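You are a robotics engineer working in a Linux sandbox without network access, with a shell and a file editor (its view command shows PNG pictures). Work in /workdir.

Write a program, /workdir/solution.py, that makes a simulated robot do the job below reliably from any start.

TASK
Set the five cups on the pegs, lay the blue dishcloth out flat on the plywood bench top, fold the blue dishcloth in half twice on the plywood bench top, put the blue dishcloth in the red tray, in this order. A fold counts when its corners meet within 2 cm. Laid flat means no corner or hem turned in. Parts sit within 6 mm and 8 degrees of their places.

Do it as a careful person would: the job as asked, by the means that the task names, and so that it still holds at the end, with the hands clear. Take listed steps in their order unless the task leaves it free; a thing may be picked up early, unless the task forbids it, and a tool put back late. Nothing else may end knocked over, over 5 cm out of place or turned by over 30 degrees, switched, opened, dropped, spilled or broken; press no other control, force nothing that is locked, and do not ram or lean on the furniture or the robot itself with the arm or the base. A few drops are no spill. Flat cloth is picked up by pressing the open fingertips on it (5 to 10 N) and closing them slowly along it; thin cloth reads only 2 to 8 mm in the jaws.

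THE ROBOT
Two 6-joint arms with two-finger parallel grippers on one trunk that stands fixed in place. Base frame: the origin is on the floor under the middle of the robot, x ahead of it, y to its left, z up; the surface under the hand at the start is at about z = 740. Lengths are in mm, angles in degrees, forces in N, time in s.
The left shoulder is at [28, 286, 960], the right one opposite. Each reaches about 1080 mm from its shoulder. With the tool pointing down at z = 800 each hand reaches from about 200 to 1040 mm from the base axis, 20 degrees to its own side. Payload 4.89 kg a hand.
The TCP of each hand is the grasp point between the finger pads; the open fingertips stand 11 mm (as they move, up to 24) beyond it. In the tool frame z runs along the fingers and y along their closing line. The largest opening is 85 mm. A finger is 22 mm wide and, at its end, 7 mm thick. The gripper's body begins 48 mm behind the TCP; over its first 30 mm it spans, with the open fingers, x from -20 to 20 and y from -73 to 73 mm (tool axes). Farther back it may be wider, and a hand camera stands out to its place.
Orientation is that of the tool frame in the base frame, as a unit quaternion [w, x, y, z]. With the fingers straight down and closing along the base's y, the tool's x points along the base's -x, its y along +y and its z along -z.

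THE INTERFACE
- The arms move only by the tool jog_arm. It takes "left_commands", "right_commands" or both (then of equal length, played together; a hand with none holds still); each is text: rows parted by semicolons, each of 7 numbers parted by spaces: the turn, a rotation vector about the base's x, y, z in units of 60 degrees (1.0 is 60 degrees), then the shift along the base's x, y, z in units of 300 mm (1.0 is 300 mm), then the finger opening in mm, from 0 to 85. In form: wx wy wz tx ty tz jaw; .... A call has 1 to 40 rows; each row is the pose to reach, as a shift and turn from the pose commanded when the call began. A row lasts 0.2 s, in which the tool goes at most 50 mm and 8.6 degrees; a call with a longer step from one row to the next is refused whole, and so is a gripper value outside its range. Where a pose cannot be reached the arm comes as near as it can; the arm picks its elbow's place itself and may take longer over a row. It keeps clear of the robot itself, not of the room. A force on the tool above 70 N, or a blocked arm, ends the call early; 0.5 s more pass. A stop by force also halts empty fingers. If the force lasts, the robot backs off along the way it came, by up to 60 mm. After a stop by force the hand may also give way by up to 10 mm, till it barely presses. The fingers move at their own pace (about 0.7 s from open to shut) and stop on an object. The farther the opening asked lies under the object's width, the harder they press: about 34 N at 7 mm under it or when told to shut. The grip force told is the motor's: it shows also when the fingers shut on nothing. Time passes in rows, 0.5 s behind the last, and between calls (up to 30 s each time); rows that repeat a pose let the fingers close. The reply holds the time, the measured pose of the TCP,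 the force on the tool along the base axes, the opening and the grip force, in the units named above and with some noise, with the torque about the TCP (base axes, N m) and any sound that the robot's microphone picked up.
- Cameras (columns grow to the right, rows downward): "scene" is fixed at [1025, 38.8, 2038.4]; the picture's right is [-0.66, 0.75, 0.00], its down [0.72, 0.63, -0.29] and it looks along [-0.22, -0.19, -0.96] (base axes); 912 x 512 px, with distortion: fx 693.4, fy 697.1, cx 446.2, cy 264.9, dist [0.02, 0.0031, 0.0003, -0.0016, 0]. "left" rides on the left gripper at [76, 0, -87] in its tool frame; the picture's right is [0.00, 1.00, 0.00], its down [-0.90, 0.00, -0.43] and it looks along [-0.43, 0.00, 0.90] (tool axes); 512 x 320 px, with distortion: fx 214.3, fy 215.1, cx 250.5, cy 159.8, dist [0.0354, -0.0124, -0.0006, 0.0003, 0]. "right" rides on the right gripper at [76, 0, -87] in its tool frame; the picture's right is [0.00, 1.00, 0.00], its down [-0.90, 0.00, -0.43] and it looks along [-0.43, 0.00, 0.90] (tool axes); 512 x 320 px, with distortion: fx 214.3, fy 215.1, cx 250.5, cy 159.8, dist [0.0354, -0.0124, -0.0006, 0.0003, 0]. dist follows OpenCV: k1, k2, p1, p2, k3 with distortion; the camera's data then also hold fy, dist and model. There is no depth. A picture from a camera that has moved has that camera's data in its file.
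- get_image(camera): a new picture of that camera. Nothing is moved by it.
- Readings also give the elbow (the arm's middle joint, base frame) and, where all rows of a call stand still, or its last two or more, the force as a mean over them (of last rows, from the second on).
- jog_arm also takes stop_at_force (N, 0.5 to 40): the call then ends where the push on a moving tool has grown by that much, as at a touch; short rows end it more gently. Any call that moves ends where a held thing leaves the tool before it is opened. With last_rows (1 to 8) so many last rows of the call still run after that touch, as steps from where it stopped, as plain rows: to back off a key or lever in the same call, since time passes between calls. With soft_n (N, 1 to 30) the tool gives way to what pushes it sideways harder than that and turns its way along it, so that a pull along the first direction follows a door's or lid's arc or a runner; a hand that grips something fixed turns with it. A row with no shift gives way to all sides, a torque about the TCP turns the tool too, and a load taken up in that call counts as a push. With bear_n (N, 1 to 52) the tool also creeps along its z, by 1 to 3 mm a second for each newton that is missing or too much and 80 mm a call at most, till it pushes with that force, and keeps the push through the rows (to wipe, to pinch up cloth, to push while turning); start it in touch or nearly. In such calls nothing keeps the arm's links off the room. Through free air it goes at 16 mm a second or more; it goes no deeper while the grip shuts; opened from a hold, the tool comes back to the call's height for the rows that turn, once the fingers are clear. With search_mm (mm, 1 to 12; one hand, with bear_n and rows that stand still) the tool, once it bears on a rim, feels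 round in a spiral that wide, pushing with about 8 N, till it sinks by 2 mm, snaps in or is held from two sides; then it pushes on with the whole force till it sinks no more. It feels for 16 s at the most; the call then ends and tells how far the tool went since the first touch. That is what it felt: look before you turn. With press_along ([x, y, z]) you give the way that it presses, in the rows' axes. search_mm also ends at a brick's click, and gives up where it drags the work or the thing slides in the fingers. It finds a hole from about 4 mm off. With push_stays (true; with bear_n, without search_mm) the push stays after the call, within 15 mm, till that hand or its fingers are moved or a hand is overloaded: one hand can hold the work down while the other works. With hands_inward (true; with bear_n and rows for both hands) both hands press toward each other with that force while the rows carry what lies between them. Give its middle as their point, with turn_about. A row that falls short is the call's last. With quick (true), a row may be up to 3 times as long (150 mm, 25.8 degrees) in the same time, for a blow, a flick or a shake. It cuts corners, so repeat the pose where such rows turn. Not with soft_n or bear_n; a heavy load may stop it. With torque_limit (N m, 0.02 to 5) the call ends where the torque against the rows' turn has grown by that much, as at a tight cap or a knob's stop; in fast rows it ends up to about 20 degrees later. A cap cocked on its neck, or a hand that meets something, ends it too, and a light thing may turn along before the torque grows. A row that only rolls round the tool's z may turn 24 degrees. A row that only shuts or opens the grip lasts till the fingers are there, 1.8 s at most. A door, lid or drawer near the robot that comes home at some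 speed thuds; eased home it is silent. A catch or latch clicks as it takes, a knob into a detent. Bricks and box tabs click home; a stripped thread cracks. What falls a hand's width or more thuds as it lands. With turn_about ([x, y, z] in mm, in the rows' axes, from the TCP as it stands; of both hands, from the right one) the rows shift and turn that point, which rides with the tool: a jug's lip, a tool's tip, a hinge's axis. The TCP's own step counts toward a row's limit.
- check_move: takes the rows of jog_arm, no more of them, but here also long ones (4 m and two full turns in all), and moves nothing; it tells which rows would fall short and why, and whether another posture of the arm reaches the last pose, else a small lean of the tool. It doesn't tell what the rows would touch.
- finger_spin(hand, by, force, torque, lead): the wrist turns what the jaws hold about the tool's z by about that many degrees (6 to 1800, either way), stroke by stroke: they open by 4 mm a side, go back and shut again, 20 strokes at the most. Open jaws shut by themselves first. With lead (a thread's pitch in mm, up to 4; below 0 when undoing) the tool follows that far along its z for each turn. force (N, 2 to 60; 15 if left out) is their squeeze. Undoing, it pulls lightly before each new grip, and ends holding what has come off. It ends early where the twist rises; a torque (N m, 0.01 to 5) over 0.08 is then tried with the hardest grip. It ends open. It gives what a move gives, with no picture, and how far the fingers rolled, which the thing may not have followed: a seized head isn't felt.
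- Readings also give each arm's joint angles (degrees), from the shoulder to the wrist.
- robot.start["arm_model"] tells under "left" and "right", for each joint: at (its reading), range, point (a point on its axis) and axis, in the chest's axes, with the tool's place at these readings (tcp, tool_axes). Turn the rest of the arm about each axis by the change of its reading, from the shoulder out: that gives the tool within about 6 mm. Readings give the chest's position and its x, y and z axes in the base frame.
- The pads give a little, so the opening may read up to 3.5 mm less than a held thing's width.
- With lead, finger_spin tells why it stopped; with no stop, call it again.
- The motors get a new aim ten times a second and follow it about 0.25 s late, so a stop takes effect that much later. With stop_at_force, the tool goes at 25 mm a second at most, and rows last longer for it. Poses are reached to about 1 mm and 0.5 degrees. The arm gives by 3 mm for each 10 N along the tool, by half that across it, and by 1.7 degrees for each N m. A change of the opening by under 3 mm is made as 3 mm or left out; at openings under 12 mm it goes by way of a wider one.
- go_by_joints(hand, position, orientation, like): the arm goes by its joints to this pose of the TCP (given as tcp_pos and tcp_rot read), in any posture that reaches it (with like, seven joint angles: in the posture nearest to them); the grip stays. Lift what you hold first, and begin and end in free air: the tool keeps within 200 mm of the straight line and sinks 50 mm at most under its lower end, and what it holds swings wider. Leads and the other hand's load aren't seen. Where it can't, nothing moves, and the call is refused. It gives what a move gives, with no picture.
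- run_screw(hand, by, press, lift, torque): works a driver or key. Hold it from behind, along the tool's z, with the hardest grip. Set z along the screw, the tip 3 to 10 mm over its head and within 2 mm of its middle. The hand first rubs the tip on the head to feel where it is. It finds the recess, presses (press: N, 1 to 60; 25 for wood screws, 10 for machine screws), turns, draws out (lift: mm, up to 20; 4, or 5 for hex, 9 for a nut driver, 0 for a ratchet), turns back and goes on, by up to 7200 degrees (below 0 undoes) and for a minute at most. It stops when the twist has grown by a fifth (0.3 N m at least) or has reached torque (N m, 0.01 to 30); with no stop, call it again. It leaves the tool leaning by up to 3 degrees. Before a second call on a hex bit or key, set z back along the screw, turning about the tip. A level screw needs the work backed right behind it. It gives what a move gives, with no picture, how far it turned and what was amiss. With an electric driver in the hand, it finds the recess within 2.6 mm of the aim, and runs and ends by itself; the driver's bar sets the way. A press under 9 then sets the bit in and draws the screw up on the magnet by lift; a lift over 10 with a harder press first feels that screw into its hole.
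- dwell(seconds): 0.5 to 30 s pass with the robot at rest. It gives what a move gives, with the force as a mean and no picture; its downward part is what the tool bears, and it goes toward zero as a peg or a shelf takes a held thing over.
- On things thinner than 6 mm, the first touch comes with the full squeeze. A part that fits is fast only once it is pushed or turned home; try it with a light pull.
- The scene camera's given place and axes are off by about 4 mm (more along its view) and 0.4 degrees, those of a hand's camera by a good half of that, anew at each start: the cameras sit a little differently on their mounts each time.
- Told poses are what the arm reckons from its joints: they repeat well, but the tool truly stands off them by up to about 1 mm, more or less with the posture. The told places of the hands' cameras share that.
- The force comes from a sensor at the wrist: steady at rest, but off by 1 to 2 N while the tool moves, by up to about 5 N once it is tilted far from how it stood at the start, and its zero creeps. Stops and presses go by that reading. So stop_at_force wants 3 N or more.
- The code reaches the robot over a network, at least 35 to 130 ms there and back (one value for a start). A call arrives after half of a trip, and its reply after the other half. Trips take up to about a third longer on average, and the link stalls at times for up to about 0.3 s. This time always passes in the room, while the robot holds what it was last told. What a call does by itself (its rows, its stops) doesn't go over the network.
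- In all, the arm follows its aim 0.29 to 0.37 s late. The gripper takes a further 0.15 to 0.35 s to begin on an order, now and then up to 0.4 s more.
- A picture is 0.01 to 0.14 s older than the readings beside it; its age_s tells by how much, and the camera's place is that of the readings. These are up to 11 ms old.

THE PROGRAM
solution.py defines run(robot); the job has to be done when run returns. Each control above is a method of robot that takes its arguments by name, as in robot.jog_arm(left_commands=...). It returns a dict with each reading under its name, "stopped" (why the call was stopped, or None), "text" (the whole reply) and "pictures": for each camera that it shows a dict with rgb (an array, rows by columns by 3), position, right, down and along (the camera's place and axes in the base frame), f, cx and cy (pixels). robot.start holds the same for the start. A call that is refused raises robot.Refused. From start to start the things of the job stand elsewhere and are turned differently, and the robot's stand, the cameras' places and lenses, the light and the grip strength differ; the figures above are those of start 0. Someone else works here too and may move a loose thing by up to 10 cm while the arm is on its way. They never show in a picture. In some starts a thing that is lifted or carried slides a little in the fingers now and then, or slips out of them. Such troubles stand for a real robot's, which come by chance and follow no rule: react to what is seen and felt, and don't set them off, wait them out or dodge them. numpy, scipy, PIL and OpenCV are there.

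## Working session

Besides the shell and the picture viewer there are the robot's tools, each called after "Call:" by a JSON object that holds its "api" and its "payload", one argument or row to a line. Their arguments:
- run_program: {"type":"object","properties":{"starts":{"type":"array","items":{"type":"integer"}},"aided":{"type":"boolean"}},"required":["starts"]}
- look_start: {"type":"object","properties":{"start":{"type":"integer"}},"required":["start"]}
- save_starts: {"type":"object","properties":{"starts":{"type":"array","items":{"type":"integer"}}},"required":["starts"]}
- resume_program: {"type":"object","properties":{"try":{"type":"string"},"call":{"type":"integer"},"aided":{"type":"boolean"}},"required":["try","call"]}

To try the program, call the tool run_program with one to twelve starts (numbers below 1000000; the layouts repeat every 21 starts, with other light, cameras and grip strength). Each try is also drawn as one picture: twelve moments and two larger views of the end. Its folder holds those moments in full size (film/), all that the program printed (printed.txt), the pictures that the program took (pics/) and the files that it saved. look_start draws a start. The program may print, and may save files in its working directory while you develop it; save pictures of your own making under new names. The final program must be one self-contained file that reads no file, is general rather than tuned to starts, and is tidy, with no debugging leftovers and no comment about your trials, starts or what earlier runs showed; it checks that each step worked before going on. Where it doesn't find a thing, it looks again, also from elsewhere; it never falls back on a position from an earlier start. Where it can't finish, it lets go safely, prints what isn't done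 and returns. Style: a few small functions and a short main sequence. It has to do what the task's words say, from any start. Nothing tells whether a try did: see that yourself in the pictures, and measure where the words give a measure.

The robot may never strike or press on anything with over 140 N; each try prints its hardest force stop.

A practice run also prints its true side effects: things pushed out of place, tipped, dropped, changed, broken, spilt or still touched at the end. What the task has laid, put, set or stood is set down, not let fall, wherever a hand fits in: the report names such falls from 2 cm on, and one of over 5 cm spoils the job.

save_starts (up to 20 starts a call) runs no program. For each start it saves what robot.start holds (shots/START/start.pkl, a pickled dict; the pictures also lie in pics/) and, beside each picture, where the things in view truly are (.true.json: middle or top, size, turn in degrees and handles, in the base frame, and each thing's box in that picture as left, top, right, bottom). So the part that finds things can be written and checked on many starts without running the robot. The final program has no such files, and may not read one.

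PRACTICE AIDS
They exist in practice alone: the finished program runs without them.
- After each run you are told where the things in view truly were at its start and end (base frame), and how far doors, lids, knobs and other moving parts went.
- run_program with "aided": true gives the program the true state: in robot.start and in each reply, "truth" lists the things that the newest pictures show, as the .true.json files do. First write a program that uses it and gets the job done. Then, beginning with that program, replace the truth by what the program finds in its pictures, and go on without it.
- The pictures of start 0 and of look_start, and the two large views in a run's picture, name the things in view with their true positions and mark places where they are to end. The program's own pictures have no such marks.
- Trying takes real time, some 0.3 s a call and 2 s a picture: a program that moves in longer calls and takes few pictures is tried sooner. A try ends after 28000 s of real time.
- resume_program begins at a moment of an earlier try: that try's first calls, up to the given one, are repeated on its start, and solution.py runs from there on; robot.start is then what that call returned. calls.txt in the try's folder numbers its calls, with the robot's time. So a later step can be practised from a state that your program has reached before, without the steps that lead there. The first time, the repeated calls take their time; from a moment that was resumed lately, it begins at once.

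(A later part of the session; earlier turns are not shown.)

```bash
cd /workdir && cat src/a_core.py src/b_find.py
```

```text
"""Sets the cups on their pegs, then spreads the dishcloth, folds it twice and puts it in the tray.

Places are in the base frame, in mm and degrees. A hand's pose is a vector of seven numbers: the
place of its fingertips (3), its yaw, its lean (2: where the fingers point, in degrees) and its opening.
"""
from itertools import chain

import cv2
import numpy as np
from scipy import ndimage, optimize
from scipy.spatial.transform import Rotation

BENCH = 740.0
WORK_AREA = ((560, -780), (1190, 340))
TIP = 24.0                      # shut fingertips beyond the TCP
HANDS = ("left", "right")
ARM_AXIS = {"left": np.array([60.0, 420.0]), "right": np.array([60.0, -420.0])}
REST = {"left": (500, 230, 960), "right": (480, -560, 960)}


class Stuck(Exception):
    """A step could not be done."""


class Slipped(Exception):
    """A hand has missed the cloth or lost it."""


# ---------------------------------------------------------------- geometry

def norm(v):
    return float(np.linalg.norm(v))


def unit(v):
    return np.asarray(v, float) / max(norm(v), 1e-9)


def heading(degrees):
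    return np.array([np.cos(np.radians(degrees)), np.sin(np.radians(degrees))])


def bearing(v):
    return float(np.degrees(np.arctan2(v[1], v[0])))


def left_of(v):
    return np.array([-v[1], v[0]])


def wrap(degrees, period=360, near=0):
    return near + (degrees - near + period / 2) % period - period / 2


def yaw_closing(direction, near=0):
    """The yaw nearest to `near` at which the fingers close along this direction."""
    return wrap(bearing(direction) - 90, 180, near)


def turned(points, degrees):
    u = heading(degrees)
    return np.asarray(points, float) @ np.array([u, left_of(u)])


def pose(xy, height, yaw=0, lean=(0, 0), jaw=0):
    return np.array([xy[0], xy[1], BENCH + height, yaw, lean[0], lean[1], jaw], float)


def changed(p, shift=(0, 0), rise=0, jaw=None):
    return np.r_[p[:2] + shift, p[2] + rise, p[3:6], p[6] if jaw is None else jaw]


def leaning(lean):
    return Rotation.from_rotvec([lean[1], -lean[0], 0], degrees=True).as_matrix()


def axes(p):
    return leaning(p[4:6]) @ Rotation.from_euler("z", p[3], degrees=True).as_matrix() @ np.diag([-1.0, 1, -1])


def in_reach(hand, p):
    z = axes(p)[:, 2]
    wrist = p[:3] - (242 + TIP) * z - np.r_[ARM_AXIS[hand], 960]
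    aside = np.degrees(np.arcsin(min(1, 134 / norm(wrist[:2]))))
    ahead = heading(bearing(wrist) + (aside if hand == "left" else -aside))
    wrist -= 100 * unit(np.cross(z, np.r_[left_of(ahead), 0]))
    return np.hypot(wrist[:2] @ ahead, wrist[2]) < 803


def reaching(hand, p, toward=None):
    """The pose, leant outward just as far as the arm needs to get there."""
    outward = unit(p[:2] - ARM_AXIS[hand]) if toward is None else toward
    p = p.copy()
    while not in_reach(hand, p) and p[4:6] @ outward < 60:
        p[4:6] += outward
    return p


# ---------------------------------------------------------------- the robot

class Rig:
    """The robot, moved by poses."""

    def __init__(self, robot):
        self.robot, self.reading = robot, robot.start
        self.jaw = {hand: min(85.0, self.gap(hand)) for hand in ARM_AXIS}
        self.squint = dict.fromkeys(ARM_AXIS, 0.0)      # by how much each hand's camera sees things too near

    def gap(self, hand):
        return self.reading[hand + "_finger_gap"]

    def tool(self, hand):
        w, x, y, z = self.reading[hand + "_tcp_rot"]
        return np.array(self.reading[hand + "_tcp_pos"]), Rotation.from_quat([x, y, z, w]).as_matrix()

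    def holds(self, hand):
        return self.gap(hand) > self.jaw[hand] * 1.04 + 1

    def easy_yaw(self, hand):
        """The yaw at which the wrist is in the middle of its range."""
        return self.reading[hand + "_joint angles"][0]

    def pose(self, hand):
        tcp, frame = self.tool(hand)
        lean = unit(frame[:2, 2]) * np.degrees(np.arccos(np.clip(-frame[2, 2], -1, 1)))
        yaw = bearing(leaning(lean).T @ frame[:, 1]) - 90
        return np.r_[tcp + TIP * frame[:, 2], wrap(yaw, 360, self.easy_yaw(hand)), lean, self.jaw[hand]]

    def text(self, hand, rows):
        tcp, frame = self.tool(hand)
        lines = []
        for p in rows:
            turn = Rotation.from_matrix(axes(p) @ frame.T).as_rotvec(degrees=True)
            shift = p[:3] - TIP * axes(p)[:, 2] - tcp
            lines.append(" ".join(f"{v:.5f}" for v in (*turn / 60, *shift / 300, np.clip(p[6], 0, 85))))
        return ";".join(lines)

    def play(self, rows, **options):
        """Plays one pose a row for each hand named; tells whether all were played."""
        for first in range(0, len(next(iter(rows.values()))), 40):
            part = {hand: poses[first:first + 40] for hand, poses in rows.items()}
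            self.reading = self.robot.jog_arm(
                **{hand + "_commands": self.text(hand, poses) for hand, poses in part.items()}, **options)
            self.jaw.update({hand: poses[-1][6] for hand, poses in part.items()})
            if self.reading["stopped"]:
                return False
        return True

    def move(self, ways, step=40, **options):
        """Takes the hands together through their lists of poses, `step` mm a row."""
        now = {hand: self.pose(hand) for hand in ways}
        rows = {hand: [] for hand in ways}
        for stage in zip(*ways.values()):
            goal = {hand: reaching(hand, p) for hand, p in zip(ways, stage)}
            count = max(max(norm(d[:3]) / step, (abs(d[3]) + norm(d[4:6])) / 7.5, 1)
                        for d in (goal[hand] - now[hand] for hand in ways))
            for hand in ways:
                now[hand][6] = goal[hand][6]
                rows[hand] += list(np.linspace(now[hand], goal[hand], int(np.ceil(count)) + 1)[1:])
            now = goal
        return self.play(rows, **options)

    def go(self, hand, *poses, **options):
        return self.move({hand: poses}, **options)

    def travel(self, hand, goal, *then, over=120):
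        """Goes to the goal from above, at least `over` mm over the bench on the way."""
        now = self.pose(hand)
        way = [changed(p, rise=BENCH + over - p[2]) for p in (now, goal) if p[2] < BENCH + over - 3]
        if not self.go(hand, *way, goal, *then) and "left the tool" not in self.reading["stopped"]:
            raise Stuck(f"the {hand} hand was stopped on its way")

    def touch(self, hand, depth, force=3):
        """Lowers the hand by `depth` at most; tells whether it met something."""
        return not self.go(hand, changed(self.pose(hand), rise=-depth), step=4, stop_at_force=force)

    def grip(self, jaw, *hands):
        self.play({hand: [changed(self.pose(hand), jaw=jaw)] * 2 for hand in hands})

    def rest(self, *hands):
        for hand in hands:
            if norm(self.pose(hand)[:3] - REST[hand]) > 20:
                self.travel(hand, pose(REST[hand], REST[hand][2] - BENCH, jaw=self.jaw[hand]))

    def picture(self, camera):
        shot = self.robot.get_image(camera=camera)["pictures"][camera]
        return Picture(shot, None if camera == "scene" else self.gap(camera))

    def look(self, hand, xy, height, yaw=0, jaw=85):
        """A picture of this place from `height` mm over it, or aslant where the arm is too short for that."""
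        p = pose(xy, 0, yaw, -12 * heading(yaw), jaw)
        stand_off = axes(p).T @ [0, 0, height] - [76, 0, -87 - TIP]
        for _ in range(50):
            p[:3] = np.r_[xy, BENCH] + axes(p) @ stand_off
            if in_reach(hand, p):
                break
            p[4:6] += unit(xy - ARM_AXIS[hand])
        self.travel(hand, p, p, over=min(120, p[2] - BENCH))
        picture = self.picture(hand)
        picture.eye[:2] += self.squint[hand] * heading(yaw)
        return picture


# ---------------------------------------------------------------- pictures

class Picture:
    """A camera's picture, with what the fingers hide marked as unseen."""

    def __init__(self, shot, gap=None):
        self.shot, self.rgb = shot, np.ascontiguousarray(shot["rgb"])
        self.eye = np.array(shot["position"], float)
        self.frame = np.array([shot["right"], shot["down"], shot["along"]], float)
        self.seen = np.ones(self.rgb.shape[:2], np.uint8)
        if gap is not None:
            row, column = np.indices(self.seen.shape)
            aside = np.abs(column - shot["cx"]) - gap * 0.85
            self.seen[(aside > -8) & (row > 172 + 0.55 * np.maximum(aside - 40, 0)) | (row > 290)] = 0
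        self.seen[:2] = self.seen[:, :2] = self.seen[:, -2:] = 0

    def project(self, points):
        d = (np.asarray(points, float) - self.eye) @ self.frame.T
        depth = np.maximum(d[..., 2], 0.3 * np.hypot(d[..., 0], d[..., 1]))
        x, y = d[..., 0] / depth, d[..., 1] / depth
        k1, k2, p1, p2, k3 = self.shot["dist"]
        r = np.minimum(x * x + y * y, 2.5)
        gain = 1 + r * (k1 + r * (k2 + r * k3))
        return np.stack([self.shot["cx"] + self.shot["f"] * (x * gain + 2 * p1 * x * y + p2 * (r + 2 * x * x)),
                         self.shot["cy"] + self.shot["fy"] * (y * gain + p1 * (r + 2 * y * y) + 2 * p2 * x * y)], -1)

    def plan(self, low, high, height=1, cell=1.0):
        return Plan([self], low, high, height, cell)

    def around(self, xy, radius, height=1, cell=1.0):
        return self.plan(np.subtract(xy, radius), np.add(xy, radius), height, cell)


class Plan:
    """Pictures redrawn as one top view of a level plane: rows run along x, columns along y."""

    def __init__(self, pictures, low, high, height=1, cell=1.0):
        self.low, self.cell = np.array(low, float), cell
        self.xy = np.stack(np.meshgrid(*[np.arange(a, b, cell) for a, b in zip(low, high)], indexing="ij"), -1)
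        points = np.dstack([self.xy, np.full(self.xy.shape[:2], BENCH + height)])
        self.rgb, nearest = np.zeros(points.shape, np.uint8), np.full(points.shape[:2], np.inf)
        for picture in pictures:
            pixels = picture.project(points).astype(np.float32)
            away = np.linalg.norm(points - picture.eye, axis=-1)
            better = (cv2.remap(picture.seen, pixels, None, cv2.INTER_NEAREST) > 0) & (away < nearest)
            self.rgb[better], nearest[better] = cv2.remap(picture.rgb, pixels, None, cv2.INTER_CUBIC)[better], away[better]
        self.seen, self.on_bench = np.isfinite(nearest), self.xy[..., 0] > WORK_AREA[0][0] + 28
        self.r, self.g, self.b = np.moveaxis(np.log(cv2.GaussianBlur(self.rgb.astype(np.float32), (0, 0), 0.8) + 6), 2, 0)
        self.wood = self.seen & (self.r - self.b > 0.2) & (self.r - self.b < 0.8) & (abs(self.r - self.g - 0.2) < 0.17)

    def at(self, layer, points):
        index = np.moveaxis((np.asarray(points) - self.low) / self.cell, -1, 0)
        return ndimage.map_coordinates(np.asarray(layer, np.float32), index, order=1)

    def blobs(self, mask, least):
        """The connected parts of at least `least` square mm, the largest first."""
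        labels, count = ndimage.label(mask)
        sizes = np.bincount(labels.ravel(), minlength=count + 1)[1:] * self.cell ** 2
        return [labels == k + 1 for k in np.argsort(-sizes) if sizes[k] >= least]

    def opened(self, mask, size):
        return cv2.morphologyEx(mask.astype(np.uint8), cv2.MORPH_OPEN, self.disc(size)) > 0

    def grown(self, mask, size):
        return cv2.dilate(mask.astype(np.uint8), self.disc(2 * size)) > 0

    def closed(self, mask, size):
        return cv2.morphologyEx(mask.astype(np.uint8), cv2.MORPH_CLOSE, self.disc(size)) > 0

    def disc(self, size):
        return cv2.getStructuringElement(cv2.MORPH_ELLIPSE, (int(size / self.cell) | 1,) * 2)

    def green(self):
        return self.seen & (self.g - self.r > 0.08) & (self.g - self.b > 0.16)

    def red(self):
        return self.seen & (self.r - self.g > 0.42) & (self.r - self.b > 0.42) & (self.g - self.b < 0.3)

    def paleness(self):
        """0 on the wood, 1 on what is white."""
        tint = self.r - self.b
        wood = np.median(tint[self.wood]) if self.wood.any() else 0.45
        bright = self.g > (np.median(self.g[self.wood]) if self.wood.any() else 5) - 0.6
        return np.clip((wood - tint - 0.08) / 0.2, 0, 1) * (tint > -0.25) * bright * self.seen


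# ---------------------------------------------------------------- the rigid things

CUP_HEIGHT, CUP_MOUTH, CUP_BASE = 40, 21, 16
DOWN = np.array([0, 0, -1.0])
RACK = (275, 60, 12)            # the drainer's board
PEG_PITCH = 55
TRAY = 214


def box_outline(size, out=0):
    """Points spaced along a rectangle's outline, `out` mm outside it."""
    a, b = size[0] / 2, size[1] / 2
    along, across = np.arange(8 - a, a - 7, 4), np.arange(8 - b, b - 7, 2)
    return np.vstack([np.c_[along, np.full_like(along, s * (b + out))] for s in (1, -1)]
                     + [np.c_[np.full_like(across, s * (a + out)), across] for s in (1, -1)])


def placed(points, place):
    """Points given in a thing's own axes, with the thing at x, y and turn."""
    return turned(points, place[2]) + place[:2]


def fit_box(plan, layer, size, turns):
    """Where a rectangle of about this size best covers the layer: x, y and turn, and how well."""
    coarse = cv2.resize(layer.astype(np.float32), None, fx=plan.cell / 4, fy=plan.cell / 4, interpolation=cv2.INTER_AREA)
    reach = np.arange(-44, 45) * 4.0
    grid = np.stack(np.meshgrid(reach, reach, indexing="ij"), -1)
    best = (-np.inf, None)
    for turn in turns:
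        beyond = np.maximum(abs(grid @ heading(turn)) - size[0] / 2, abs(grid @ heading(turn + 90)) - size[1] / 2)
        kernel = ((beyond < 0) * 1.0 - ((beyond > 2) & (beyond < 18))).astype(np.float32)
        score = cv2.filter2D(coarse, -1, kernel, borderType=cv2.BORDER_CONSTANT)
        index = np.unravel_index(score.argmax(), score.shape)
        if score[index] > best[0]:
            best = score[index], np.r_[plan.low + 4 * np.array(index) + 2, turn, 1]
    inside, outside = (np.vstack([box_outline(size, s * d) for d in (1, 3, 5, 7)]) for s in (-1, 1))

    def misfit(place):
        scale = np.clip(place[3], 0.95, 1.05)
        return plan.at(layer, placed(outside * scale, place)).mean() - plan.at(layer, placed(inside * scale, place)).mean()

    found = optimize.minimize(misfit, best[1], method="Nelder-Mead",
                              options={"initial_simplex": best[1] + np.vstack([np.zeros(4), np.diag([4, 4, 2, 0.02])])})
    return found.x[:3], -found.fun


def find_rack(picture, near=None):
    plan = picture.plan(*WORK_AREA, RACK[2] - 2, 2) if near is None else picture.around(near[:2], 260, RACK[2] - 2)
    turns = range(0, 180, 4) if near is None else near[2] + np.arange(-32, 33, 4)
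    known = plan.seen & ~plan.grown(plan.green(), 2)
    place, fit = fit_box(plan, (plan.paleness() - 0.5) * known, RACK, turns)
    return place if fit > 0.3 else None


def find_tray(picture):
    """The tray's x, y and turn."""
    plan = picture.plan(*WORK_AREA, 20, 2)
    red = ndimage.binary_fill_holes(plan.closed(plan.red() & (plan.xy[..., 0] > 620), 6))
    for blob in plan.blobs(plan.opened(red, 14), 20000):
        centre, size, turn = cv2.minAreaRect(plan.xy[blob].astype(np.float32))
        if TRAY - 29 < min(size) and max(size) < TRAY + 36:
            return np.r_[centre, wrap(turn, 90)]
    return None


def find_edge(picture):
    """The x of the bench's near edge, in a picture taken from over the bench."""
    plan = picture.plan(picture.eye[:2] - (200, 120), picture.eye[:2] + (30, 120), 0)
    if plan.wood[-60:].mean() < 0.2:
        return None
    colour = np.dstack([plan.r, plan.g, plan.b])
    alike = np.exp(-((colour - np.median(colour[-60:][plan.wood[-60:]], axis=0)) ** 2).sum(-1) / 0.5).mean(1)
    rise = np.convolve(alike, np.repeat([1, -1], 12), "valid")
    return plan.low[0] + rise.argmax() + 11.5 if rise.max() > 3 else None


def cup_outline(picture, xy, mouth):
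    """The outline of a cup at this place with its mouth that way, in a plan at its half height."""
    middle, across = np.r_[xy, BENCH + CUP_HEIGHT / 2], unit(np.cross(mouth, (1, 1, 1)))
    ring = np.array([heading(angle) for angle in range(0, 360, 15)]) @ [across, np.cross(mouth, across)]
    rays = np.vstack([mouth * CUP_HEIGHT / 2 + CUP_MOUTH * ring, CUP_BASE * ring - mouth * CUP_HEIGHT / 2]) + middle - picture.eye
    flat = picture.eye[:2] + rays[:, :2] * (middle[2] - picture.eye[2]) / rays[:, 2:]
    return cv2.convexHull(flat.astype(np.float32))[:, 0]


def fit_cup(picture, points, mouth):
    """How badly a cup with its mouth that way matches these points of a plan, and where it would be."""
    xy = middle = points.mean(0)
    for _ in range(3):
        outline = cup_outline(picture, xy, mouth)
        moments = cv2.moments(outline)
        xy = xy + middle - np.array([moments["m10"], moments["m01"]]) / moments["m00"]
    ways = np.array([heading(angle) for angle in range(0, 360, 10)]).T
    excess = (points @ ways).max(0) - (outline @ ways).max(0)
    return excess.std() + 0.3 * abs(excess.mean()), xy


def find_cups(picture, low=WORK_AREA[0], high=WORK_AREA[1]):
    """The cups that are seen whole and alone: the place of each and the way of its mouth."""
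    plan = picture.plan(low, high, CUP_HEIGHT / 2)
    mouths = [DOWN, -DOWN] + [np.r_[heading(angle), 0] for angle in range(0, 360, 10)]
    cups = []
    for blob in plan.blobs(plan.opened(plan.green(), 9), 700):
        if blob.sum() < 3000 and plan.seen[plan.grown(blob, 8) & ~blob].mean() > 0.85 and plan.on_bench[blob].mean() > 0.4:
            fits = [(*fit_cup(picture, plan.xy[blob], mouth), mouth) for mouth in mouths]
            misfit, xy, mouth = min(fits, key=lambda fit: fit[0] + 0.3 * (fit[2] is not DOWN))
            if misfit < 3.5:
                cups.append((xy, mouth))
    return cups
```

```bash
cd /workdir && cat src/c_cups.py src/d_see.py src/e_handle.py src/f_hem.py
```

```text
# ---------------------------------------------------------------- the cups

def overviews(rig):
    """Pictures of the bench: from the fixed camera first, then from a hand at several places."""
    rig.rest(*HANDS)
    yield rig.picture("scene")
    for xy in ((720, -220), (900, -130), (880, -450), (700, -480), (700, 30)):
        yield rig.look("right", xy, 350)


def search(rig, finder, name):
    for picture in overviews(rig):
        found = finder(picture)
        if found is not None:
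            return found
    raise Stuck(f"the {name} was not found")


def pegs_of(rack):
    return sorted(placed([(k * PEG_PITCH, 0) for k in range(-2, 3)], rack), key=lambda xy: -xy[1])


def inspect_rack(rig, hand, rack, jaw=85):
    """The drainer's place, seen from close by, and its free pegs from left to right."""
    for _ in range(3):
        picture = rig.look(hand, rack[:2], 200, wrap(rack[2] - 90, 180), jaw)
        found = find_rack(picture, rack)
        if found is not None and norm(found[:2] - rack[:2]) < 30:
            tops = picture.around(found[:2], 160, RACK[2] + CUP_HEIGHT)
            ring = np.array([8 * heading(a) for a in range(0, 360, 45)])
            return found, [peg for peg in pegs_of(found) if tops.at(tops.green(), peg + ring).mean() < 0.6]
        rack = found if found is not None else search(rig, find_rack, "drainer")
    raise Stuck("the drainer could not be seen from close by")


def loose(cups, rack):
    return [(xy, mouth) for xy, mouth in cups if min(norm(xy - peg) for peg in pegs_of(rack)) > 32]


def freest_yaw(picture, xy, near):
    """The yaw at which the open fingers keep farthest from the cup's neighbours."""
    plan = picture.around(xy, 90)
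    others = plan.opened(plan.seen & ~plan.wood & plan.on_bench, 5)
    others &= np.linalg.norm(plan.xy - xy, axis=-1) > 29
    room = np.minimum(ndimage.distance_transform_edt(~others), 18) if others.any() else np.ones(others.shape)
    fingers = [(a, s * b) for a in (-11, 0, 11) for b in (31, 38, 46) for s in (1, -1)]
    knuckles = [(a, b) for a in (-15, 0, 15) for b in (-66, -56, 56, 66)]

    def merit(yaw):
        low, high = (plan.at(room, placed(part, np.r_[xy, yaw])).min() for part in (fingers, knuckles))
        return low + 0.3 * high - abs(yaw - near) / 90

    return max(near - np.sign(near) * np.arange(0, 180, 10), key=merit)


def seating_yaw(hand, rack):
    return wrap(rack[2], 180, 75 if hand == "right" else -75)


def take_cup(rig, hand, xy, rack):
    """Grips the cup that is near this place and lifts it; gives the way of its mouth, or None if it isn't held."""
    for _ in range(3):
        picture = rig.look(hand, xy, 200)
        cups = loose(find_cups(picture, xy - 170, xy + 170), rack)
        if not cups:
            return None
        aim, (xy, mouth) = xy, min(cups, key=lambda cup: norm(cup[0] - xy))
        if norm(xy - aim) < 25:
            break
    log('cup', xy, mouth)  # dev
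    easy = rig.easy_yaw(hand)
    if mouth[2]:
        grasp = pose(xy, 14, freest_yaw(picture, xy, seating_yaw(hand, rack)), jaw=58)
    else:
        grasp = pose(xy, 7, easy + np.clip(wrap(bearing(-mouth) - easy), -163, 163), jaw=58)
    rig.travel(hand, changed(grasp, rise=42), over=88)
    if rig.go(hand, grasp, step=5, stop_at_force=5):
        rig.grip(28, hand)
        if 30 < rig.gap(hand) < 45:
            rig.go(hand, changed(rig.pose(hand), rise=86 if xy[1] > 0 else 60), step=25)
            return mouth if rig.holds(hand) else None
        rig.grip(58, hand)
    rig.go(hand, changed(grasp, rise=80))
    return None


def put_down(rig, hand, tilt=0):
    """Sets the held thing down at the bench's front, tilted by so much: its side next to the camera goes down."""
    now = rig.pose(hand)
    xy = np.array([WORK_AREA[0][0] + 88, np.clip(now[1], -450, 30)])
    if rig.go(hand, changed(now, rise=30), pose(xy, 100, jaw=28), pose(xy, 75, 0, (tilt, 0), 28)):
        rig.touch(hand, 70)
        rig.grip(58, hand)
    rig.go(hand, changed(rig.pose(hand), rise=70), pose(xy, 130, jaw=58))


def seat_cup(rig, hand, rack, free):
    """Lowers the held cup over the leftmost free peg, or else puts it down."""
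    for _ in range(2):
        above = pose(free[0], 74, seating_yaw(hand, rack), jaw=28)
        if not rig.go(hand, above, above):
            break
        rig.touch(hand, 54, force=4)
        if rig.pose(hand)[2] - BENCH < 42:
            rig.grip(50, hand)
            rig.go(hand, changed(rig.pose(hand), rise=60))
            break
        rig.go(hand, above)
        rack, free = inspect_rack(rig, hand, rack, jaw=28)
        if not free:
            break
    if rig.holds(hand):
        put_down(rig, hand)


def loose_cups(rig, rack):
    """The cups that aren't on pegs, from left to right."""
    close = (rig.look("right", peg, 220) for peg in pegs_of(rack)[::2])
    for picture in chain(overviews(rig), close):
        if cups := loose(find_cups(picture), rack):
            return sorted((xy for xy, _ in cups), key=lambda xy: -xy[1])
    return []


def set_cups(rig, rack):
    """Sets every cup on a peg, turning those mouth down that have fallen over; gives the drainer's place."""
    for tries_left in range(6, -1, -1):
        rig.rest("left")
        rack, free = inspect_rack(rig, "right", rack)
        if not free:
            return rack
        for xy in loose_cups(rig, rack) if tries_left else ():
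            hand = "right" if in_reach("right", pose(xy + 15, 100)) else "left"
            rig.rest("left" if hand == "right" else "right")
            rack, free = inspect_rack(rig, hand, rack)
            mouth = take_cup(rig, hand, xy, rack) if free else None
            if mouth is DOWN:
                seat_cup(rig, hand, rack, free)
            elif mouth is not None:
                put_down(rig, hand, 67)
    raise Stuck(f"{len(free)} of the pegs have no cup")


# ---------------------------------------------------------------- seeing the cloth

SIDE = 292                      # the dishcloth's length and width
TO_ROBOT, TO_LEFT = np.array([-1.0, 0]), np.array([0, 1.0])


class Cloth:
    """The dishcloth as a plan shows it."""

    def __init__(self, plan):
        self.plan = plan
        coloured = plan.opened(plan.seen & (plan.b - plan.r > 0.12) & (plan.b - plan.g > 0.06) & (plan.b > 3.3), 2)
        pale = plan.opened((plan.paleness() > 0.5) & ~plan.green() & ~coloured, 5)
        stripes = pale & (plan.closed(coloured, 15) | plan.grown(coloured, 13) & plan.on_bench)
        parts = plan.blobs(plan.opened(plan.closed(coloured | stripes, 7), 5), 1500)
        deep_blue = (plan.b - plan.r > 0.6) & (plan.g - plan.r > 0.3)
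        self.mask = max(parts, key=lambda part: (part & deep_blue).sum(), default=np.zeros_like(pale))
        self.found = (self.mask & deep_blue).sum() * plan.cell ** 2 > 800
        if self.found:
            self.mask = ndimage.binary_fill_holes(self.mask)
            self.white = self.mask & plan.opened((plan.g > np.median(plan.g[self.mask]) + 0.2) & (plan.b - plan.r < 0.45), 4)
            self.white &= plan.grown(pale, 4) | ~plan.grown(~self.mask, 4)
            self.points, self.outline = plan.xy[self.mask], plan.xy[self.mask & ~ndimage.binary_erosion(self.mask)]
            self.middle, self.area = self.points.mean(0), len(self.points) * plan.cell ** 2
            self.cut = plan.xy[self.mask & plan.grown(~plan.seen, 6)]
            self.turn = wrap(cv2.minAreaRect(self.outline.astype(np.float32))[2], 90)

    def farthest(self, direction):
        return self.outline[np.argmax(self.outline @ direction)]

    def ends(self, side):
        """The outline's two tips on this side: the left and the right one, as seen from there."""
        return [self.farthest(side + sign * left_of(side)) for sign in (-1, 1)]

    def corners(self):
        """Where the outline's four edges would meet: near left, near right, far right, far left."""
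        tips = np.array([self.farthest(heading(self.turn + angle)) for angle in (135, 225, 315, 45)])
        return np.array([crossing(self.edge(tip, tips[k - 1]), self.edge(tip, tips[k - 3])) for k, tip in enumerate(tips)])

    def edge(self, tip, toward):
        """The straight line along the outline from one tip toward the next: a point and a direction."""
        along, aside = turned(self.outline - tip, -bearing(toward - tip)).T
        stretch = self.outline[(along > 28) & (along < min(130, 0.8 * norm(toward - tip))) & (abs(aside) < 30)]
        if len(stretch) < 10:
            return tip, unit(toward - tip)
        line = cv2.fitLine(stretch.astype(np.float32), cv2.DIST_L1, 0, 0.01, 0.01).ravel()
        return line[2:], line[:2]

    def shortfalls(self):
        """How far the outline stays from each of its corners."""
        return np.array([np.linalg.norm(self.outline - corner, axis=1).min() for corner in self.corners()])

    def square_front(self):
        """The way that the near edge faces."""
        a, b, c, d = self.corners()
        return 2 * left_of(a - b) + (a - d) + (b - c)

    def striped_side(self):
        """The side on which the longest white stripe lies."""
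        stripes = self.plan.blobs(self.plan.closed(self.white, 10), 150)
        if not stripes:
            return TO_ROBOT
        points = max((self.plan.xy[stripe] for stripe in stripes), key=lambda points: len(points) * points.std(0).sum())
        across = np.linalg.eigh(np.cov(points.T))[1][:, 0]
        return across * np.sign((points.mean(0) - self.middle) @ across)


def crossing(first, second):
    steps = np.linalg.lstsq(np.c_[first[1], -second[1]], second[0] - first[0], rcond=0.05)[0]
    return first[0] + steps[0] * first[1]


def sides_of(corners):
    return np.linalg.norm(corners - np.roll(corners, -1, 0), axis=1)


def cloth_place(picture):
    cloth = Cloth(picture.plan((480, -860), (1190, 340), 5, 3))
    return cloth.middle if cloth.found else None


def survey(rig, xy=None, height=300):
    """The whole cloth, seen by the right hand from as many places as that takes."""
    for _ in range(3):
        xy = search(rig, cloth_place, "dishcloth") if xy is None else xy
        pictures, aim = [], xy + 40 * TO_ROBOT
        for _ in range(4):
            pictures.append(rig.look("right", aim, height))
            cloth = Cloth(Plan(pictures, xy - 330, xy + 330, 3, 1.5))
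            if not cloth.found:
                break
            if not len(cloth.cut):
                return cloth
            aim = max(cloth.cut, key=lambda point: min(norm(point - picture.eye[:2]) for picture in pictures))
            aim = (aim + 2 * np.median(cloth.cut[np.linalg.norm(cloth.cut - aim, axis=1) < 200], axis=0)) / 3
        xy = None
    raise Stuck("the dishcloth could not be seen whole")


# ---------------------------------------------------------------- handling the cloth

SIDEWAYS = {"left": 1, "right": -1}


def slide(rig, *way):
    """Presses the open right hand lightly on the cloth and takes it through the (place, yaw) pairs."""
    at, yaw = way[0]
    rig.travel("right", pose(at, 65, yaw, jaw=70), pose(at, 20, yaw, jaw=70), over=90)
    rig.touch("right", 40)
    height = rig.pose("right")[2] - BENCH
    rig.go("right", *[pose(xy, height, yaw, jaw=70) for xy, yaw in way[1:]], step=12, bear_n=4, press_along=DOWN.tolist())
    rig.go("right", changed(rig.pose("right"), rise=30), changed(rig.pose("right"), rise=80), step=25)


def shift(rig, lane, cloth, by, turn=0):
    """Slides the cloth by so much and turns it about its middle, pulling near its leading edge."""
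    def moved(xy):
        return cloth.middle + by + turned(xy - cloth.middle, turn)

    way = unit(by)
    depth = ndimage.distance_transform_edt(cloth.mask)[cloth.mask] * cloth.plan.cell
    spots = cloth.points[depth > min(55, 0.85 * depth.max())]
    ashore = np.minimum(spots[:, 0], moved(spots)[:, 0]) - lane.edge - 18 - 35 * abs(way[1])
    ahead, aside = turned(spots - cloth.middle, -bearing(way)).T
    lever = np.clip(-np.radians(turn) * cloth.points.var(0).sum() / (norm(by) + 10), -30, 30)
    at = spots[np.argmax(ahead - 2 * abs(aside - lever) + 9 * np.minimum(ashore, 0))]
    yaw = yaw_closing(left_of(way), -turn / 2)
    round_the_rack = [((at[0], moved(at)[1]), yaw + turn)] if by[0] < -60 and by[1] < -10 else []
    slide(rig, (at, yaw), *round_the_rack, (moved(at), yaw + turn))


def pull_ashore(rig, lane, cloth):
    """Slides what hangs over the edge onto the bench."""
    for _ in range(3):
        if cloth.farthest(TO_ROBOT)[0] > lane.edge + 2:
            break
        by = np.array([np.clip(lane.edge + SIDE + 20 - cloth.farthest(-TO_ROBOT)[0], 45, 110), 0])
        shift(rig, lane, cloth, by)
        cloth = survey(rig, cloth.middle + 0.7 * by)
    return cloth


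def stage(rig, lane, cloth, front=Cloth.square_front, slack=3, aside=0):
    """Slides the cloth into the corner between the bench's edge and the drainer, this side to the robot."""
    for _ in range(4):
        turn = wrap(180 - bearing(front(cloth)))
        points = cloth.middle + turned(cloth.outline - cloth.middle, turn)
        by = np.array([lane.edge + 22 - points[:, 0].min(), lane.left - aside - points[:, 1].max()])
        if abs(turn) < slack and -20 < by[0] < 14 and abs(by[1] - 3) < 13:
            break
        if norm(by) < 3 * abs(turn) < 60:
            by[0] += 3 * abs(turn)
        shift(rig, lane, cloth, by, turn)
        cloth = pull_ashore(rig, lane, survey(rig, cloth.middle + by))
    return cloth


def both(rig, *stages, step=25):
    """Takes both hands through pairs of poses; tells whether they got there."""
    return rig.move(dict(zip(HANDS, zip(*stages))), step=step)


def carry(rig, *stages, step=25):
    """Takes the cloth along through pairs of poses."""
    if not (both(rig, *stages, step=step) and all(map(rig.holds, HANDS))):
        raise Slipped


def let_go(rig, back=0, rise=0):
    """Opens both hands a little, draws them so far back and lifts them."""
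    held = [changed(rig.pose(hand), jaw=22) for hand in HANDS]
    both(rig, *[[changed(p, rise=rise) for p in held]] * 4)
    both(rig, [changed(p, -back * unit(p[4:6]), rise + 5) for p in held],
         [changed(p, -1.3 * back * unit(p[4:6]), 70) for p in held], step=12)
    rig.rest("left")


def left_reach(y, height):
    """How far out the left hand gets at this y."""
    return next((x for x in range(900, 600, -5)
                 if in_reach("left", pose((x, y), height, 0, 50 * unit(np.array([x, y]) - ARM_AXIS["left"])))), 600)


def lay_down(rig, lane):
    """Draws whatever the hands still hold onto the lane and lets go of it."""
    now = [rig.pose(hand) for hand in HANDS]
    y = min(now[0][1], lane.left)
    by = np.array([min(left_reach(y, 55), lane.edge + SIDE + 10), y]) - now[0][:2]
    if by[1] < -30 and any(map(rig.holds, HANDS)):
        both(rig, *[[changed(p, share * by, BENCH + 260 - p[2]) for p in now] for share in (0, 1)])
    for _ in range(2):
        if not any(map(rig.holds, HANDS)) or both(rig, [changed(p, by, BENCH + 55 - p[2]) for p in now], step=15):
            break
    let_go(rig)


def attempt(action, rig, lane, *details):
    """Does something to the cloth, laying it down if it slips; gives the cloth as it then lies."""
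    try:
        place = action(rig, lane, *details)
    except Slipped:
        log('SLIPPED', action.__name__, rig.robot.n, rig.gap('left'), rig.gap('right'))  # dev
        place = lay_down(rig, lane)
    return survey(rig, lane.middle if place is None else place)


# ---------------------------------------------------------------- holding the cloth by its hem

REACH_IN = 9                    # how near the fingertips come to the bench's edge


def slanted(hand, xy, height, turn, tilt, jaw=0):
    """A pose with one finger over the other, pointing across a near corner; the place is that of the lower fingertip."""
    azimuth = turn - 45 * SIDEWAYS[hand]
    forward, upward = jaw / 2 * heading(tilt)
    return pose(xy + forward * heading(azimuth), height + upward, azimuth + 90 * SIDEWAYS[hand], tilt * heading(azimuth), jaw)


def overhang(rig, lane, cloth, length):
    """Slides the near end so far over the bench's edge; gives its corners, each seen from straight above."""
    turn = wrap(180 - bearing(cloth.square_front()))
    near = cloth.middle + turned(cloth.corners()[:2] - cloth.middle, turn)
    by = np.array([lane.edge - length - near[:, 0].mean(), 0])
    shift(rig, lane, cloth, by, turn)
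    views = [Cloth(rig.look("right", corner + (8, 0), 170).around(corner, 90)) for corner in near + by]
    return np.array([view.ends(TO_ROBOT)[k] if view.found else (lane.edge, 0) for k, view in enumerate(views)])


def nip(rig, grips):
    """Takes the overhanging corners by their faces; tells whether both are held."""
    def stages(*steps):
        return [[slanted(hand, xy - back * heading(-45 * SIDEWAYS[hand]), height, 0, tilt, jaw) for hand, xy in zip(HANDS, grips)]
                for back, height, tilt, jaw in steps]

    for hand, above in zip(HANDS, *stages((60, 85, 40, 62))):
        rig.travel(hand, above, over=100)
    both(rig, *stages((58, 10, 55, 62), (45, -34, 68, 62)))
    both(rig, *stages((-3, -34, 68, 62), (-3, -12, 68, 62), (-2, -5, 68, 56), (-1, 0, 68, 46)), step=12)
    both(rig, *stages(*[(0, 1, 68, jaw) for jaw in (36, 26, 16, 0, 0, 0, 0)]))
    return all(map(rig.holds, HANDS))


class Hem:
    """The cloth's near end, held at its corners by both hands."""

    def __init__(self, rig, lane, cloth, least):
        self.rig, self.edge = rig, lane.edge
        for length in (least, least + 3, least + 6):
            corners = overhang(rig, lane, cloth, length)
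            grips = np.c_[[lane.edge - REACH_IN] * 2, corners[:, 1] + np.array([-1, 1]) * (length - 4)]
            seen = lane.edge - corners[:, 0]
            bites = np.maximum(seen, (seen + length) / 2) - REACH_IN        # a corner that droops looks shorter than it is
            self.y = corners[:, 1].mean()
            self.offsets = np.c_[bites, grips[:, 1] - self.y]
            log('corners', corners.ravel(), 'bite', self.offsets[:, 0], CORN(rig))  # dev
            if seen.min() > least - 12:
                if nip(rig, grips):
                    MID(rig); log('nipped', rig.gap('left'), rig.gap('right'), CORN(rig))  # dev
                    return
                let_go(rig, 40)
            cloth = stage(rig, lane, pull_ashore(rig, lane, survey(rig, cloth.middle)))
        raise Slipped

    def at(self, middle, height, tilt, turn=0):
        """The poses that hold the hem's middle at this place."""
        return [slanted(hand, middle + turned(offset - (0, SIDEWAYS[hand]), turn), height, turn, tilt)
                for hand, offset in zip(HANDS, self.offsets)]

    def carry(self, *way, step=25):
        """Takes the hem so far out from the bench's edge, so high and with the fingers so tilted."""
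        carry(self.rig, *[self.at(np.array([self.edge + out, self.y]), height, tilt) for out, height, tilt in way], step=step)
```

```bash
cd /workdir && cat src/g_spread.py src/h_fold.py src/i_tray.py src/j_lane.py src/z_main.py
```

```text
# ---------------------------------------------------------------- spreading the cloth

def is_heap(cloth):
    return cloth.area < 0.45 * SIDE ** 2


def is_open(cloth, short=21):
    return sides_of(cloth.corners()).min() > SIDE - short and cloth.area > 0.92 * SIDE ** 2


def is_flat(cloth):
    return is_open(cloth, 13) and cloth.shortfalls().max() < 7


def has_straight_hem(cloth):
    return sides_of(cloth.corners())[0] > SIDE - 13 and cloth.shortfalls()[:2].max() < 8 and cloth.area > 0.6 * SIDE ** 2


def pinch_spot(cloth, tip, inward, deeper):
    """The place nearest to this tip at which both fingers stand on the cloth."""
    way, fingers = unit(heading(inward) + unit(cloth.middle - tip)), 23 * heading(inward + 90)
    spots = [tip + depth * way for depth in range(16, 60, 2)]
    return next((xy for xy in spots if cloth.plan.at(cloth.mask, [xy + fingers, xy - fingers]).min() > 0.5), spots[-1]) + deeper * way


def pinch(rig, **poses):
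    """Pinches up the cloth with the hands named, all at once; tells whether each holds some."""
    rig.rest("right")
    for hand, p in poses.items():
        p = reaching(hand, changed(p, jaw=40))
        rig.travel(hand, changed(p, rise=80), changed(p, rise=20))
        rig.touch(hand, 34)
    down = {hand: rig.pose(hand) for hand in poses}
    middle = np.mean([p[:2] for p in down.values()], axis=0)
    rig.play({hand: [changed(p, slack * unit(middle - p[:2]), jaw=jaw)
                     for slack, jaw in ((0, 40), (3, 40), (6, 40), (6, 20), (6, 0), (6, 0))] for hand, p in down.items()},
             bear_n=7, press_along=DOWN.tolist())
    rig.move({hand: [changed(rig.pose(hand), rise=12)] for hand in poses}, step=6)
    return all(map(rig.holds, poses))


def fetch(rig, lane, cloth):
    """Lifts the cloth from where it has got to and draws it out along the lane."""
    S(rig, cloth, 'fetch')  # dev
    depth = ndimage.distance_transform_edt(cloth.mask)[cloth.mask] * cloth.plan.cell
    spots = cloth.points[depth > min(28, 0.8 * depth.max())]
    clear = spots[abs(spots[:, 0] - lane.rack[0]) > 55]
    spot = min(clear if len(clear) else spots, key=lambda xy: xy[0] + xy[1])
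    rig.rest("left")
    if pinch(rig, right=pose(spot, 15, 45)):
        near, far = lane.middle + (-70, 0), lane.middle + (170, 0)
        rig.go("right", pose(spot, 400, 45), pose(near, 400, 45), pose(near, 270, 45), pose(far, 30, 45), step=25)
    rig.grip(40, "right")
    rig.go("right", changed(rig.pose("right"), rise=70))


def draw_over_edge(rig, lane, cloth, side, deeper):
    """Pinches the two corners of one side, hangs the cloth before the bench and draws it over the edge onto the top."""
    tips = sorted(cloth.ends(side), key=lambda tip: tip[0] - tip[1])
    angle = bearing(tips[1] - tips[0])
    inward = bearing(tips[0] - ARM_AXIS["left"]), angle + (135 if side is TO_ROBOT else -135)
    grips = [pinch_spot(cloth, tip, way, deeper) for tip, way in zip(tips, inward)]
    yaws = inward[0] + (0 if side is TO_ROBOT else 180), wrap(inward[1], 180, 45)
    span, angle = norm(grips[1] - grips[0]) - 20, bearing(grips[1] - grips[0])
    S(rig, cloth, 'near' if side is TO_ROBOT else 'left', grips)  # dev

    def at(out, height, share=1):
        left, turn = np.array([lane.edge + out, lane.left - 25]), share * (-90 - angle)
        return (pose(left, height, yaws[0] + turn, (15, -20)),
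                pose(left + span * heading(angle + turn), height, yaws[1] + turn))

    if not pinch(rig, left=pose(grips[0], 0, yaws[0], 22 * heading(inward[0])), right=pose(grips[1], 0, yaws[1])):
        return let_go(rig)
    carry(rig, at(grips[0][0] - lane.edge, 110, 0), at(45, 290, 0.5), at(45, 300))
    rig.go("right", changed(rig.pose("right"), (0, span - 300)), step=2.5, stop_at_force=3)
    span = rig.pose("left")[1] - rig.pose("right")[1] - 8
    carry(rig, at(45, 300))
    carry(rig, at(-60, 290), at(-60, 60), *[at(-60, 56)] * 4)
    carry(rig, at(60, 56), step=15)
    lay_down(rig, lane)


def smooth(rig, lane, cloth):
    """Hangs the cloth by its near hem and lays it down toward the robot, which leaves no pleats as a pinch does."""
    S(rig, cloth, 'face')  # dev
    hem = Hem(rig, lane, cloth, 19)
    hem.carry((-10, 40, 55), (60, 110, 40), (130, 230, 35), *[(205, 305, 40)] * 7)
    hem.carry((205, 284, 40), (150, 258, 40), (40, 150, 40), (-50, 50, 50), (-85, 5, 55), step=15)
    let_go(rig, 30)


def brush_corners(rig, lane, cloth):
    """Strokes outward over each corner with the shut fingers, which turns out what is turned in."""
    S(rig, cloth, 'brush')  # dev
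    for corner in cloth.corners():
        out = unit(corner - cloth.middle)
        start, yaw = corner - 80 * out, yaw_closing(out)
        rig.travel("right", pose(start, 14, yaw), over=65)
        rig.touch("right", 18)
        height = min(rig.pose("right")[2] - BENCH, 2) + 2.5
        rig.go("right", pose(start, height, yaw), pose(corner + 8 * out, height, yaw), step=10)


def spread(rig, lane, cloth):
    """Hangs the cloth up and draws it out, by one side after another, till it lies flat."""
    smoothed = 0
    for count in range(24):
        if (cloth.points[:, 1] > lane.left + 40).mean() > 0.25:
            cloth = attempt(fetch, rig, lane, cloth)
            continue
        cloth = pull_ashore(rig, lane, cloth)
        if is_heap(cloth):
            cloth = stage(rig, lane, cloth, Cloth.striped_side, 30)
        else:
            cloth = stage(rig, lane, cloth, slack=4 if has_straight_hem(cloth) else 12)
        if is_open(cloth):
            cloth = attempt(brush_corners, rig, lane, cloth)
        if is_flat(cloth):
            return cloth
        smoothed = smoothed + 1 if has_straight_hem(cloth) and smoothed < 2 else 0
        if smoothed:
            cloth = attempt(smooth, rig, lane, cloth)
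        else:
            side = TO_LEFT if not is_heap(cloth) and np.subtract(*cloth.ends(TO_LEFT))[0] > 190 else TO_ROBOT
            cloth = attempt(draw_over_edge, rig, lane, cloth, side, 3 * (count % 3 == 2))
    raise Stuck("the dishcloth would not lie flat")


# ---------------------------------------------------------------- folding

def fold(rig, lane, cloth, overhang, thickness):
    """Hangs the cloth by its near corners, draws its lower half over the edge and lays the upper half back on it."""
    hem = Hem(rig, lane, cloth, overhang)
    hem.carry((-10, 40, 55), (60, 110, 40), (100, 230, 35), (50, 310, 35), (-55, 310, 35), *[(-55, 205, 35)] * 4)
    hem.carry((40, 205, 35), (140, 172, 35), (210, 122, 35), (137, 108, 35), step=15)
    lower = Cloth(Plan([rig.picture(hand) for hand in HANDS],
                       (lane.edge - 30, hem.y - 230), (lane.edge + 130, hem.y + 230), thickness))
    if not lower.found:
        raise Slipped
    left, right = lower.ends(TO_ROBOT)
    log('bottom', left, right, CORN(rig))  # dev
    middle, turn = (left + right) / 2, np.clip(bearing(left - right) - 90, -15, 15)
    both(rig, *[hem.at(middle + out * heading(turn), height + thickness, tilt, turn)
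                for out, height, tilt in ((48, 62, 45), (10, 22, 55), (0, 13, 55))], step=10)
    MID(rig); log('held', CORN(rig))  # dev
    let_go(rig, 30, 9)
    return middle + (70, 0)


def swing(rig, lane, strip):
    """Turns the strip, which lies across, about its left end till it points away from the robot."""
    pivot = strip.middle + 72 * heading(strip.turn + 90)
    way = [(pivot + min(1, 3 * share) * np.array([18, -38]) + 182 * heading(angle), angle)
           for share, angle in zip(np.linspace(0, 1, 13), np.linspace(strip.turn - 90, 0, 13))]
    slide(rig, *way, (way[-1][0] + (35, 0), 0))
    return pivot + (110, -38)


def lies_across(strip):
    near, right = sides_of(strip.corners())[:2]
    return near > right


def is_folded(cloth, length):
    """Whether the cloth's layers cover each other in a rectangle of this length and half the cloth's width."""
    sides = np.sort(sides_of(cloth.corners())) - (SIDE / 2, SIDE / 2, length, length)
    return -14 < sides.min() and sides.max() < 17 and cloth.shortfalls().max() < 14 and cloth.area > 0.93 * length * SIDE / 2


def fold_once(rig, lane, cloth):
    return attempt(fold, rig, lane, cloth, 19, 2)


def fold_again(rig, lane, strip):
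    for _ in range(3):
        if lies_across(strip):
            strip = attempt(swing, rig, lane, strip)
    strip = stage(rig, lane, pull_ashore(rig, lane, strip), slack=4, aside=12)
    S(rig, strip, 'swung')  # dev
    return attempt(fold, rig, lane, strip, 21, 7) if is_folded(strip, SIDE) and not lies_across(strip) else strip


# ---------------------------------------------------------------- the tray

def inspect_tray(rig):
    """The tray's place, seen from close by."""
    tray = search(rig, find_tray, "tray")
    close = find_tray(rig.look("right", tray[:2] + 30 * TO_ROBOT, 300))
    return tray if close is None else close


def lay_in_tray(rig, lane, packet):
    """Hangs the packet by its near corners, lands its far side in the tray and lays it down toward the robot."""
    tray = inspect_tray(rig)
    hem = Hem(rig, lane, stage(rig, lane, survey(rig, packet.middle), slack=6), 24)

    def over_tray(*way):
        return [hem.at(placed([out, 0], tray), height, tilt, tray[2]) for out, height, tilt in way]

    hem.carry((-10, 40, 55), (60, 120, 40), (130, 220, 35))
    carry(rig, *over_tray((62, 214, 35), *[(62, 154, 35)] * 6))
    both(rig, *over_tray((62, 132, 35), (32, 104, 35), (-47, 49, 40), (-69, 24, 42)), step=10)
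    let_go(rig, 26, 12)
    return tray[:2]


def stow(rig, lane, packet):
    return attempt(lay_in_tray, rig, lane, packet)


def is_in_tray(rig, cloth):
    tray = inspect_tray(rig)
    return abs(turned(cloth.corners() - tray[:2], -tray[2])).max() < TRAY / 2 - 3


# ---------------------------------------------------------------- room for the cloth

def feel_edge(rig, x, y):
    """The x of the bench's near edge: seen from over this place, then felt with the fingers' side."""
    looks = (rig.look("right", np.array([x - back, y - aside]), 200) for back, aside in ((0, 0), (40, 90), (-50, -70)))
    seen = next((edge for edge in map(find_edge, looks) if edge is not None), None)
    if seen is None:
        raise Stuck("the bench's edge was not found")
    rig.travel("right", pose((seen - 45, y), 40), pose((seen - 45, y), -10), pose((seen - 24, y), -10))
    rig.go("right", pose((seen + 2, y), -10), step=1.5, stop_at_force=3)
    felt = rig.pose("right")[0] + 11
    rig.go("right", pose((seen - 30, y), -10), pose((seen - 30, y), 120))
    log('edge', round(seen, 1), round(felt, 1))  # dev
    if abs(felt - seen) < 9:
        rig.squint["right"] += felt - seen
        return felt
    return seen


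def free_run(rig, rack, way):
    """How far the bench is clear beyond the drainer's end on this side."""
    end = max(placed([(-RACK[0] / 2, 0), (RACK[0] / 2, 0)], rack), key=lambda xy: xy @ way)
    plan = rig.look("right", end + 60 * way, 240).around(end, 260, 0)
    ahead, aside = np.moveaxis(turned(plan.xy - end, -bearing(way)), -1, 0)
    things = plan.opened(plan.seen & ~plan.wood, 9) & (abs(aside) < RACK[1] / 2 + 8) & (ahead > 14)
    return ahead[things].min(initial=260) - 12


def slide_rack(rig, rack, goal):
    """Grips the drainer across its board and slides it toward the goal, as far as the bench is clear; gives its place."""
    for _ in range(3):
        way = unit(goal - rack[:2])
        run = norm(goal - rack[:2])
        if run < 6 or (run := min(run, free_run(rig, rack, way))) < 6:
            break
        log('rack', rack, way * run)  # dev
        yaw = seating_yaw("right", rack)
        rig.travel("right", pose(rack[:2], 60, yaw, jaw=78), pose(rack[:2], 12, yaw, jaw=78))
        if rig.touch("right", 32) and rig.pose("right")[2] < BENCH:
            rig.go("right", changed(rig.pose("right"), rise=7))
            rig.grip(RACK[1] - 9, "right")
            rig.go("right", changed(rig.pose("right"), run * way, 1), step=5, stop_at_force=15)
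            rig.grip(78, "right")
        rig.go("right", changed(rig.pose("right"), rise=85))
        rack, _ = inspect_rack(rig, "right", np.r_[rig.pose("right")[:2], rack[2]])
    return rack


class Lane:
    """The free stretch of bench to the right of the drainer and the tray, where the cloth is worked on."""

    LEFT_HAND_LIMIT = -320      # the left hand is too short for a lane that begins farther right

    def __init__(self, rig, rack):
        def right_end(place):
            return placed(box_outline(RACK), place)[:, 1].min()

        tray_end = search(rig, find_tray, "tray")[1] - TRAY / 2 - 5
        if right_end(rack) < self.LEFT_HAND_LIMIT:
            rack = slide_rack(rig, rack, rack[:2] + (0, self.LEFT_HAND_LIMIT + 40 - right_end(rack)))
        self.rack, self.left = rack, min(right_end(rack), tray_end) - 24
        self.edge = feel_edge(rig, rack[0] - 80, self.left - 110)
        self.middle = np.array([self.edge + 130, self.left - SIDE / 2])


# ---------------------------------------------------------------- the job

STEPS = ("setting the cups on the pegs", "laying the dishcloth out flat", "the first fold", "the second fold",
         "putting the dishcloth in the tray")


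def steps_done(rig, lane, cloth, tried):
    """How many of the steps tried so far stand, by the cloth's look."""
    in_lane = cloth.middle[1] < lane.left
    S(rig, cloth, ('', '', 'flat', 'fold1', 'fold2', 'tray')[tried])  # dev
    if tried >= 4 and is_folded(cloth, SIDE / 2):
        return 4 if in_lane else 5 if is_in_tray(rig, cloth) else 1
    if tried >= 3 and is_folded(cloth, SIDE) and in_lane:
        return 3
    return 2 if tried == 2 else 1


def cloth_steps(rig, lane):
    """Takes the cloth through its steps, going back where one has come undone; yields how many steps stand."""
    cloth, done = survey(rig), 1
    for _ in range(24):
        cloth = (spread, fold_once, fold_again, stow)[done - 1](rig, lane, cloth)
        done = steps_done(rig, lane, cloth, done + 1)
        yield done
        if done == len(STEPS):
            return


def tidy_up(rig, home):
    """Lets go of whatever is held, brings the drainer home if it was moved and takes the hands away."""
    for hand in filter(rig.holds, HANDS):
        put_down(rig, hand)
    rig.rest(*HANDS)
    if home is not None:
        rack = set_cups(rig, search(rig, find_rack, "drainer"))
        if norm(slide_rack(rig, rack, home[:2])[:2] - home[:2]) > 25:
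            print("Not done: putting the drainer back.")
        rig.rest(*HANDS)


def run(robot):
    rig, home, done = Rig(robot), None, 0
    try:
        home = set_cups(rig, search(rig, find_rack, "drainer"))
        done = 1
        for done in cloth_steps(rig, Lane(rig, home)):
            pass
    except (Stuck, robot.Refused) as trouble:
        print(f"Stopped: {trouble}.")
    try:
        tidy_up(rig, home)
    except (Stuck, robot.Refused) as trouble:
        print(f"Could not tidy up: {trouble}.")
    print("Not done: " + ", ".join(STEPS[done:]) + "." if done < len(STEPS) else "Done.")
```

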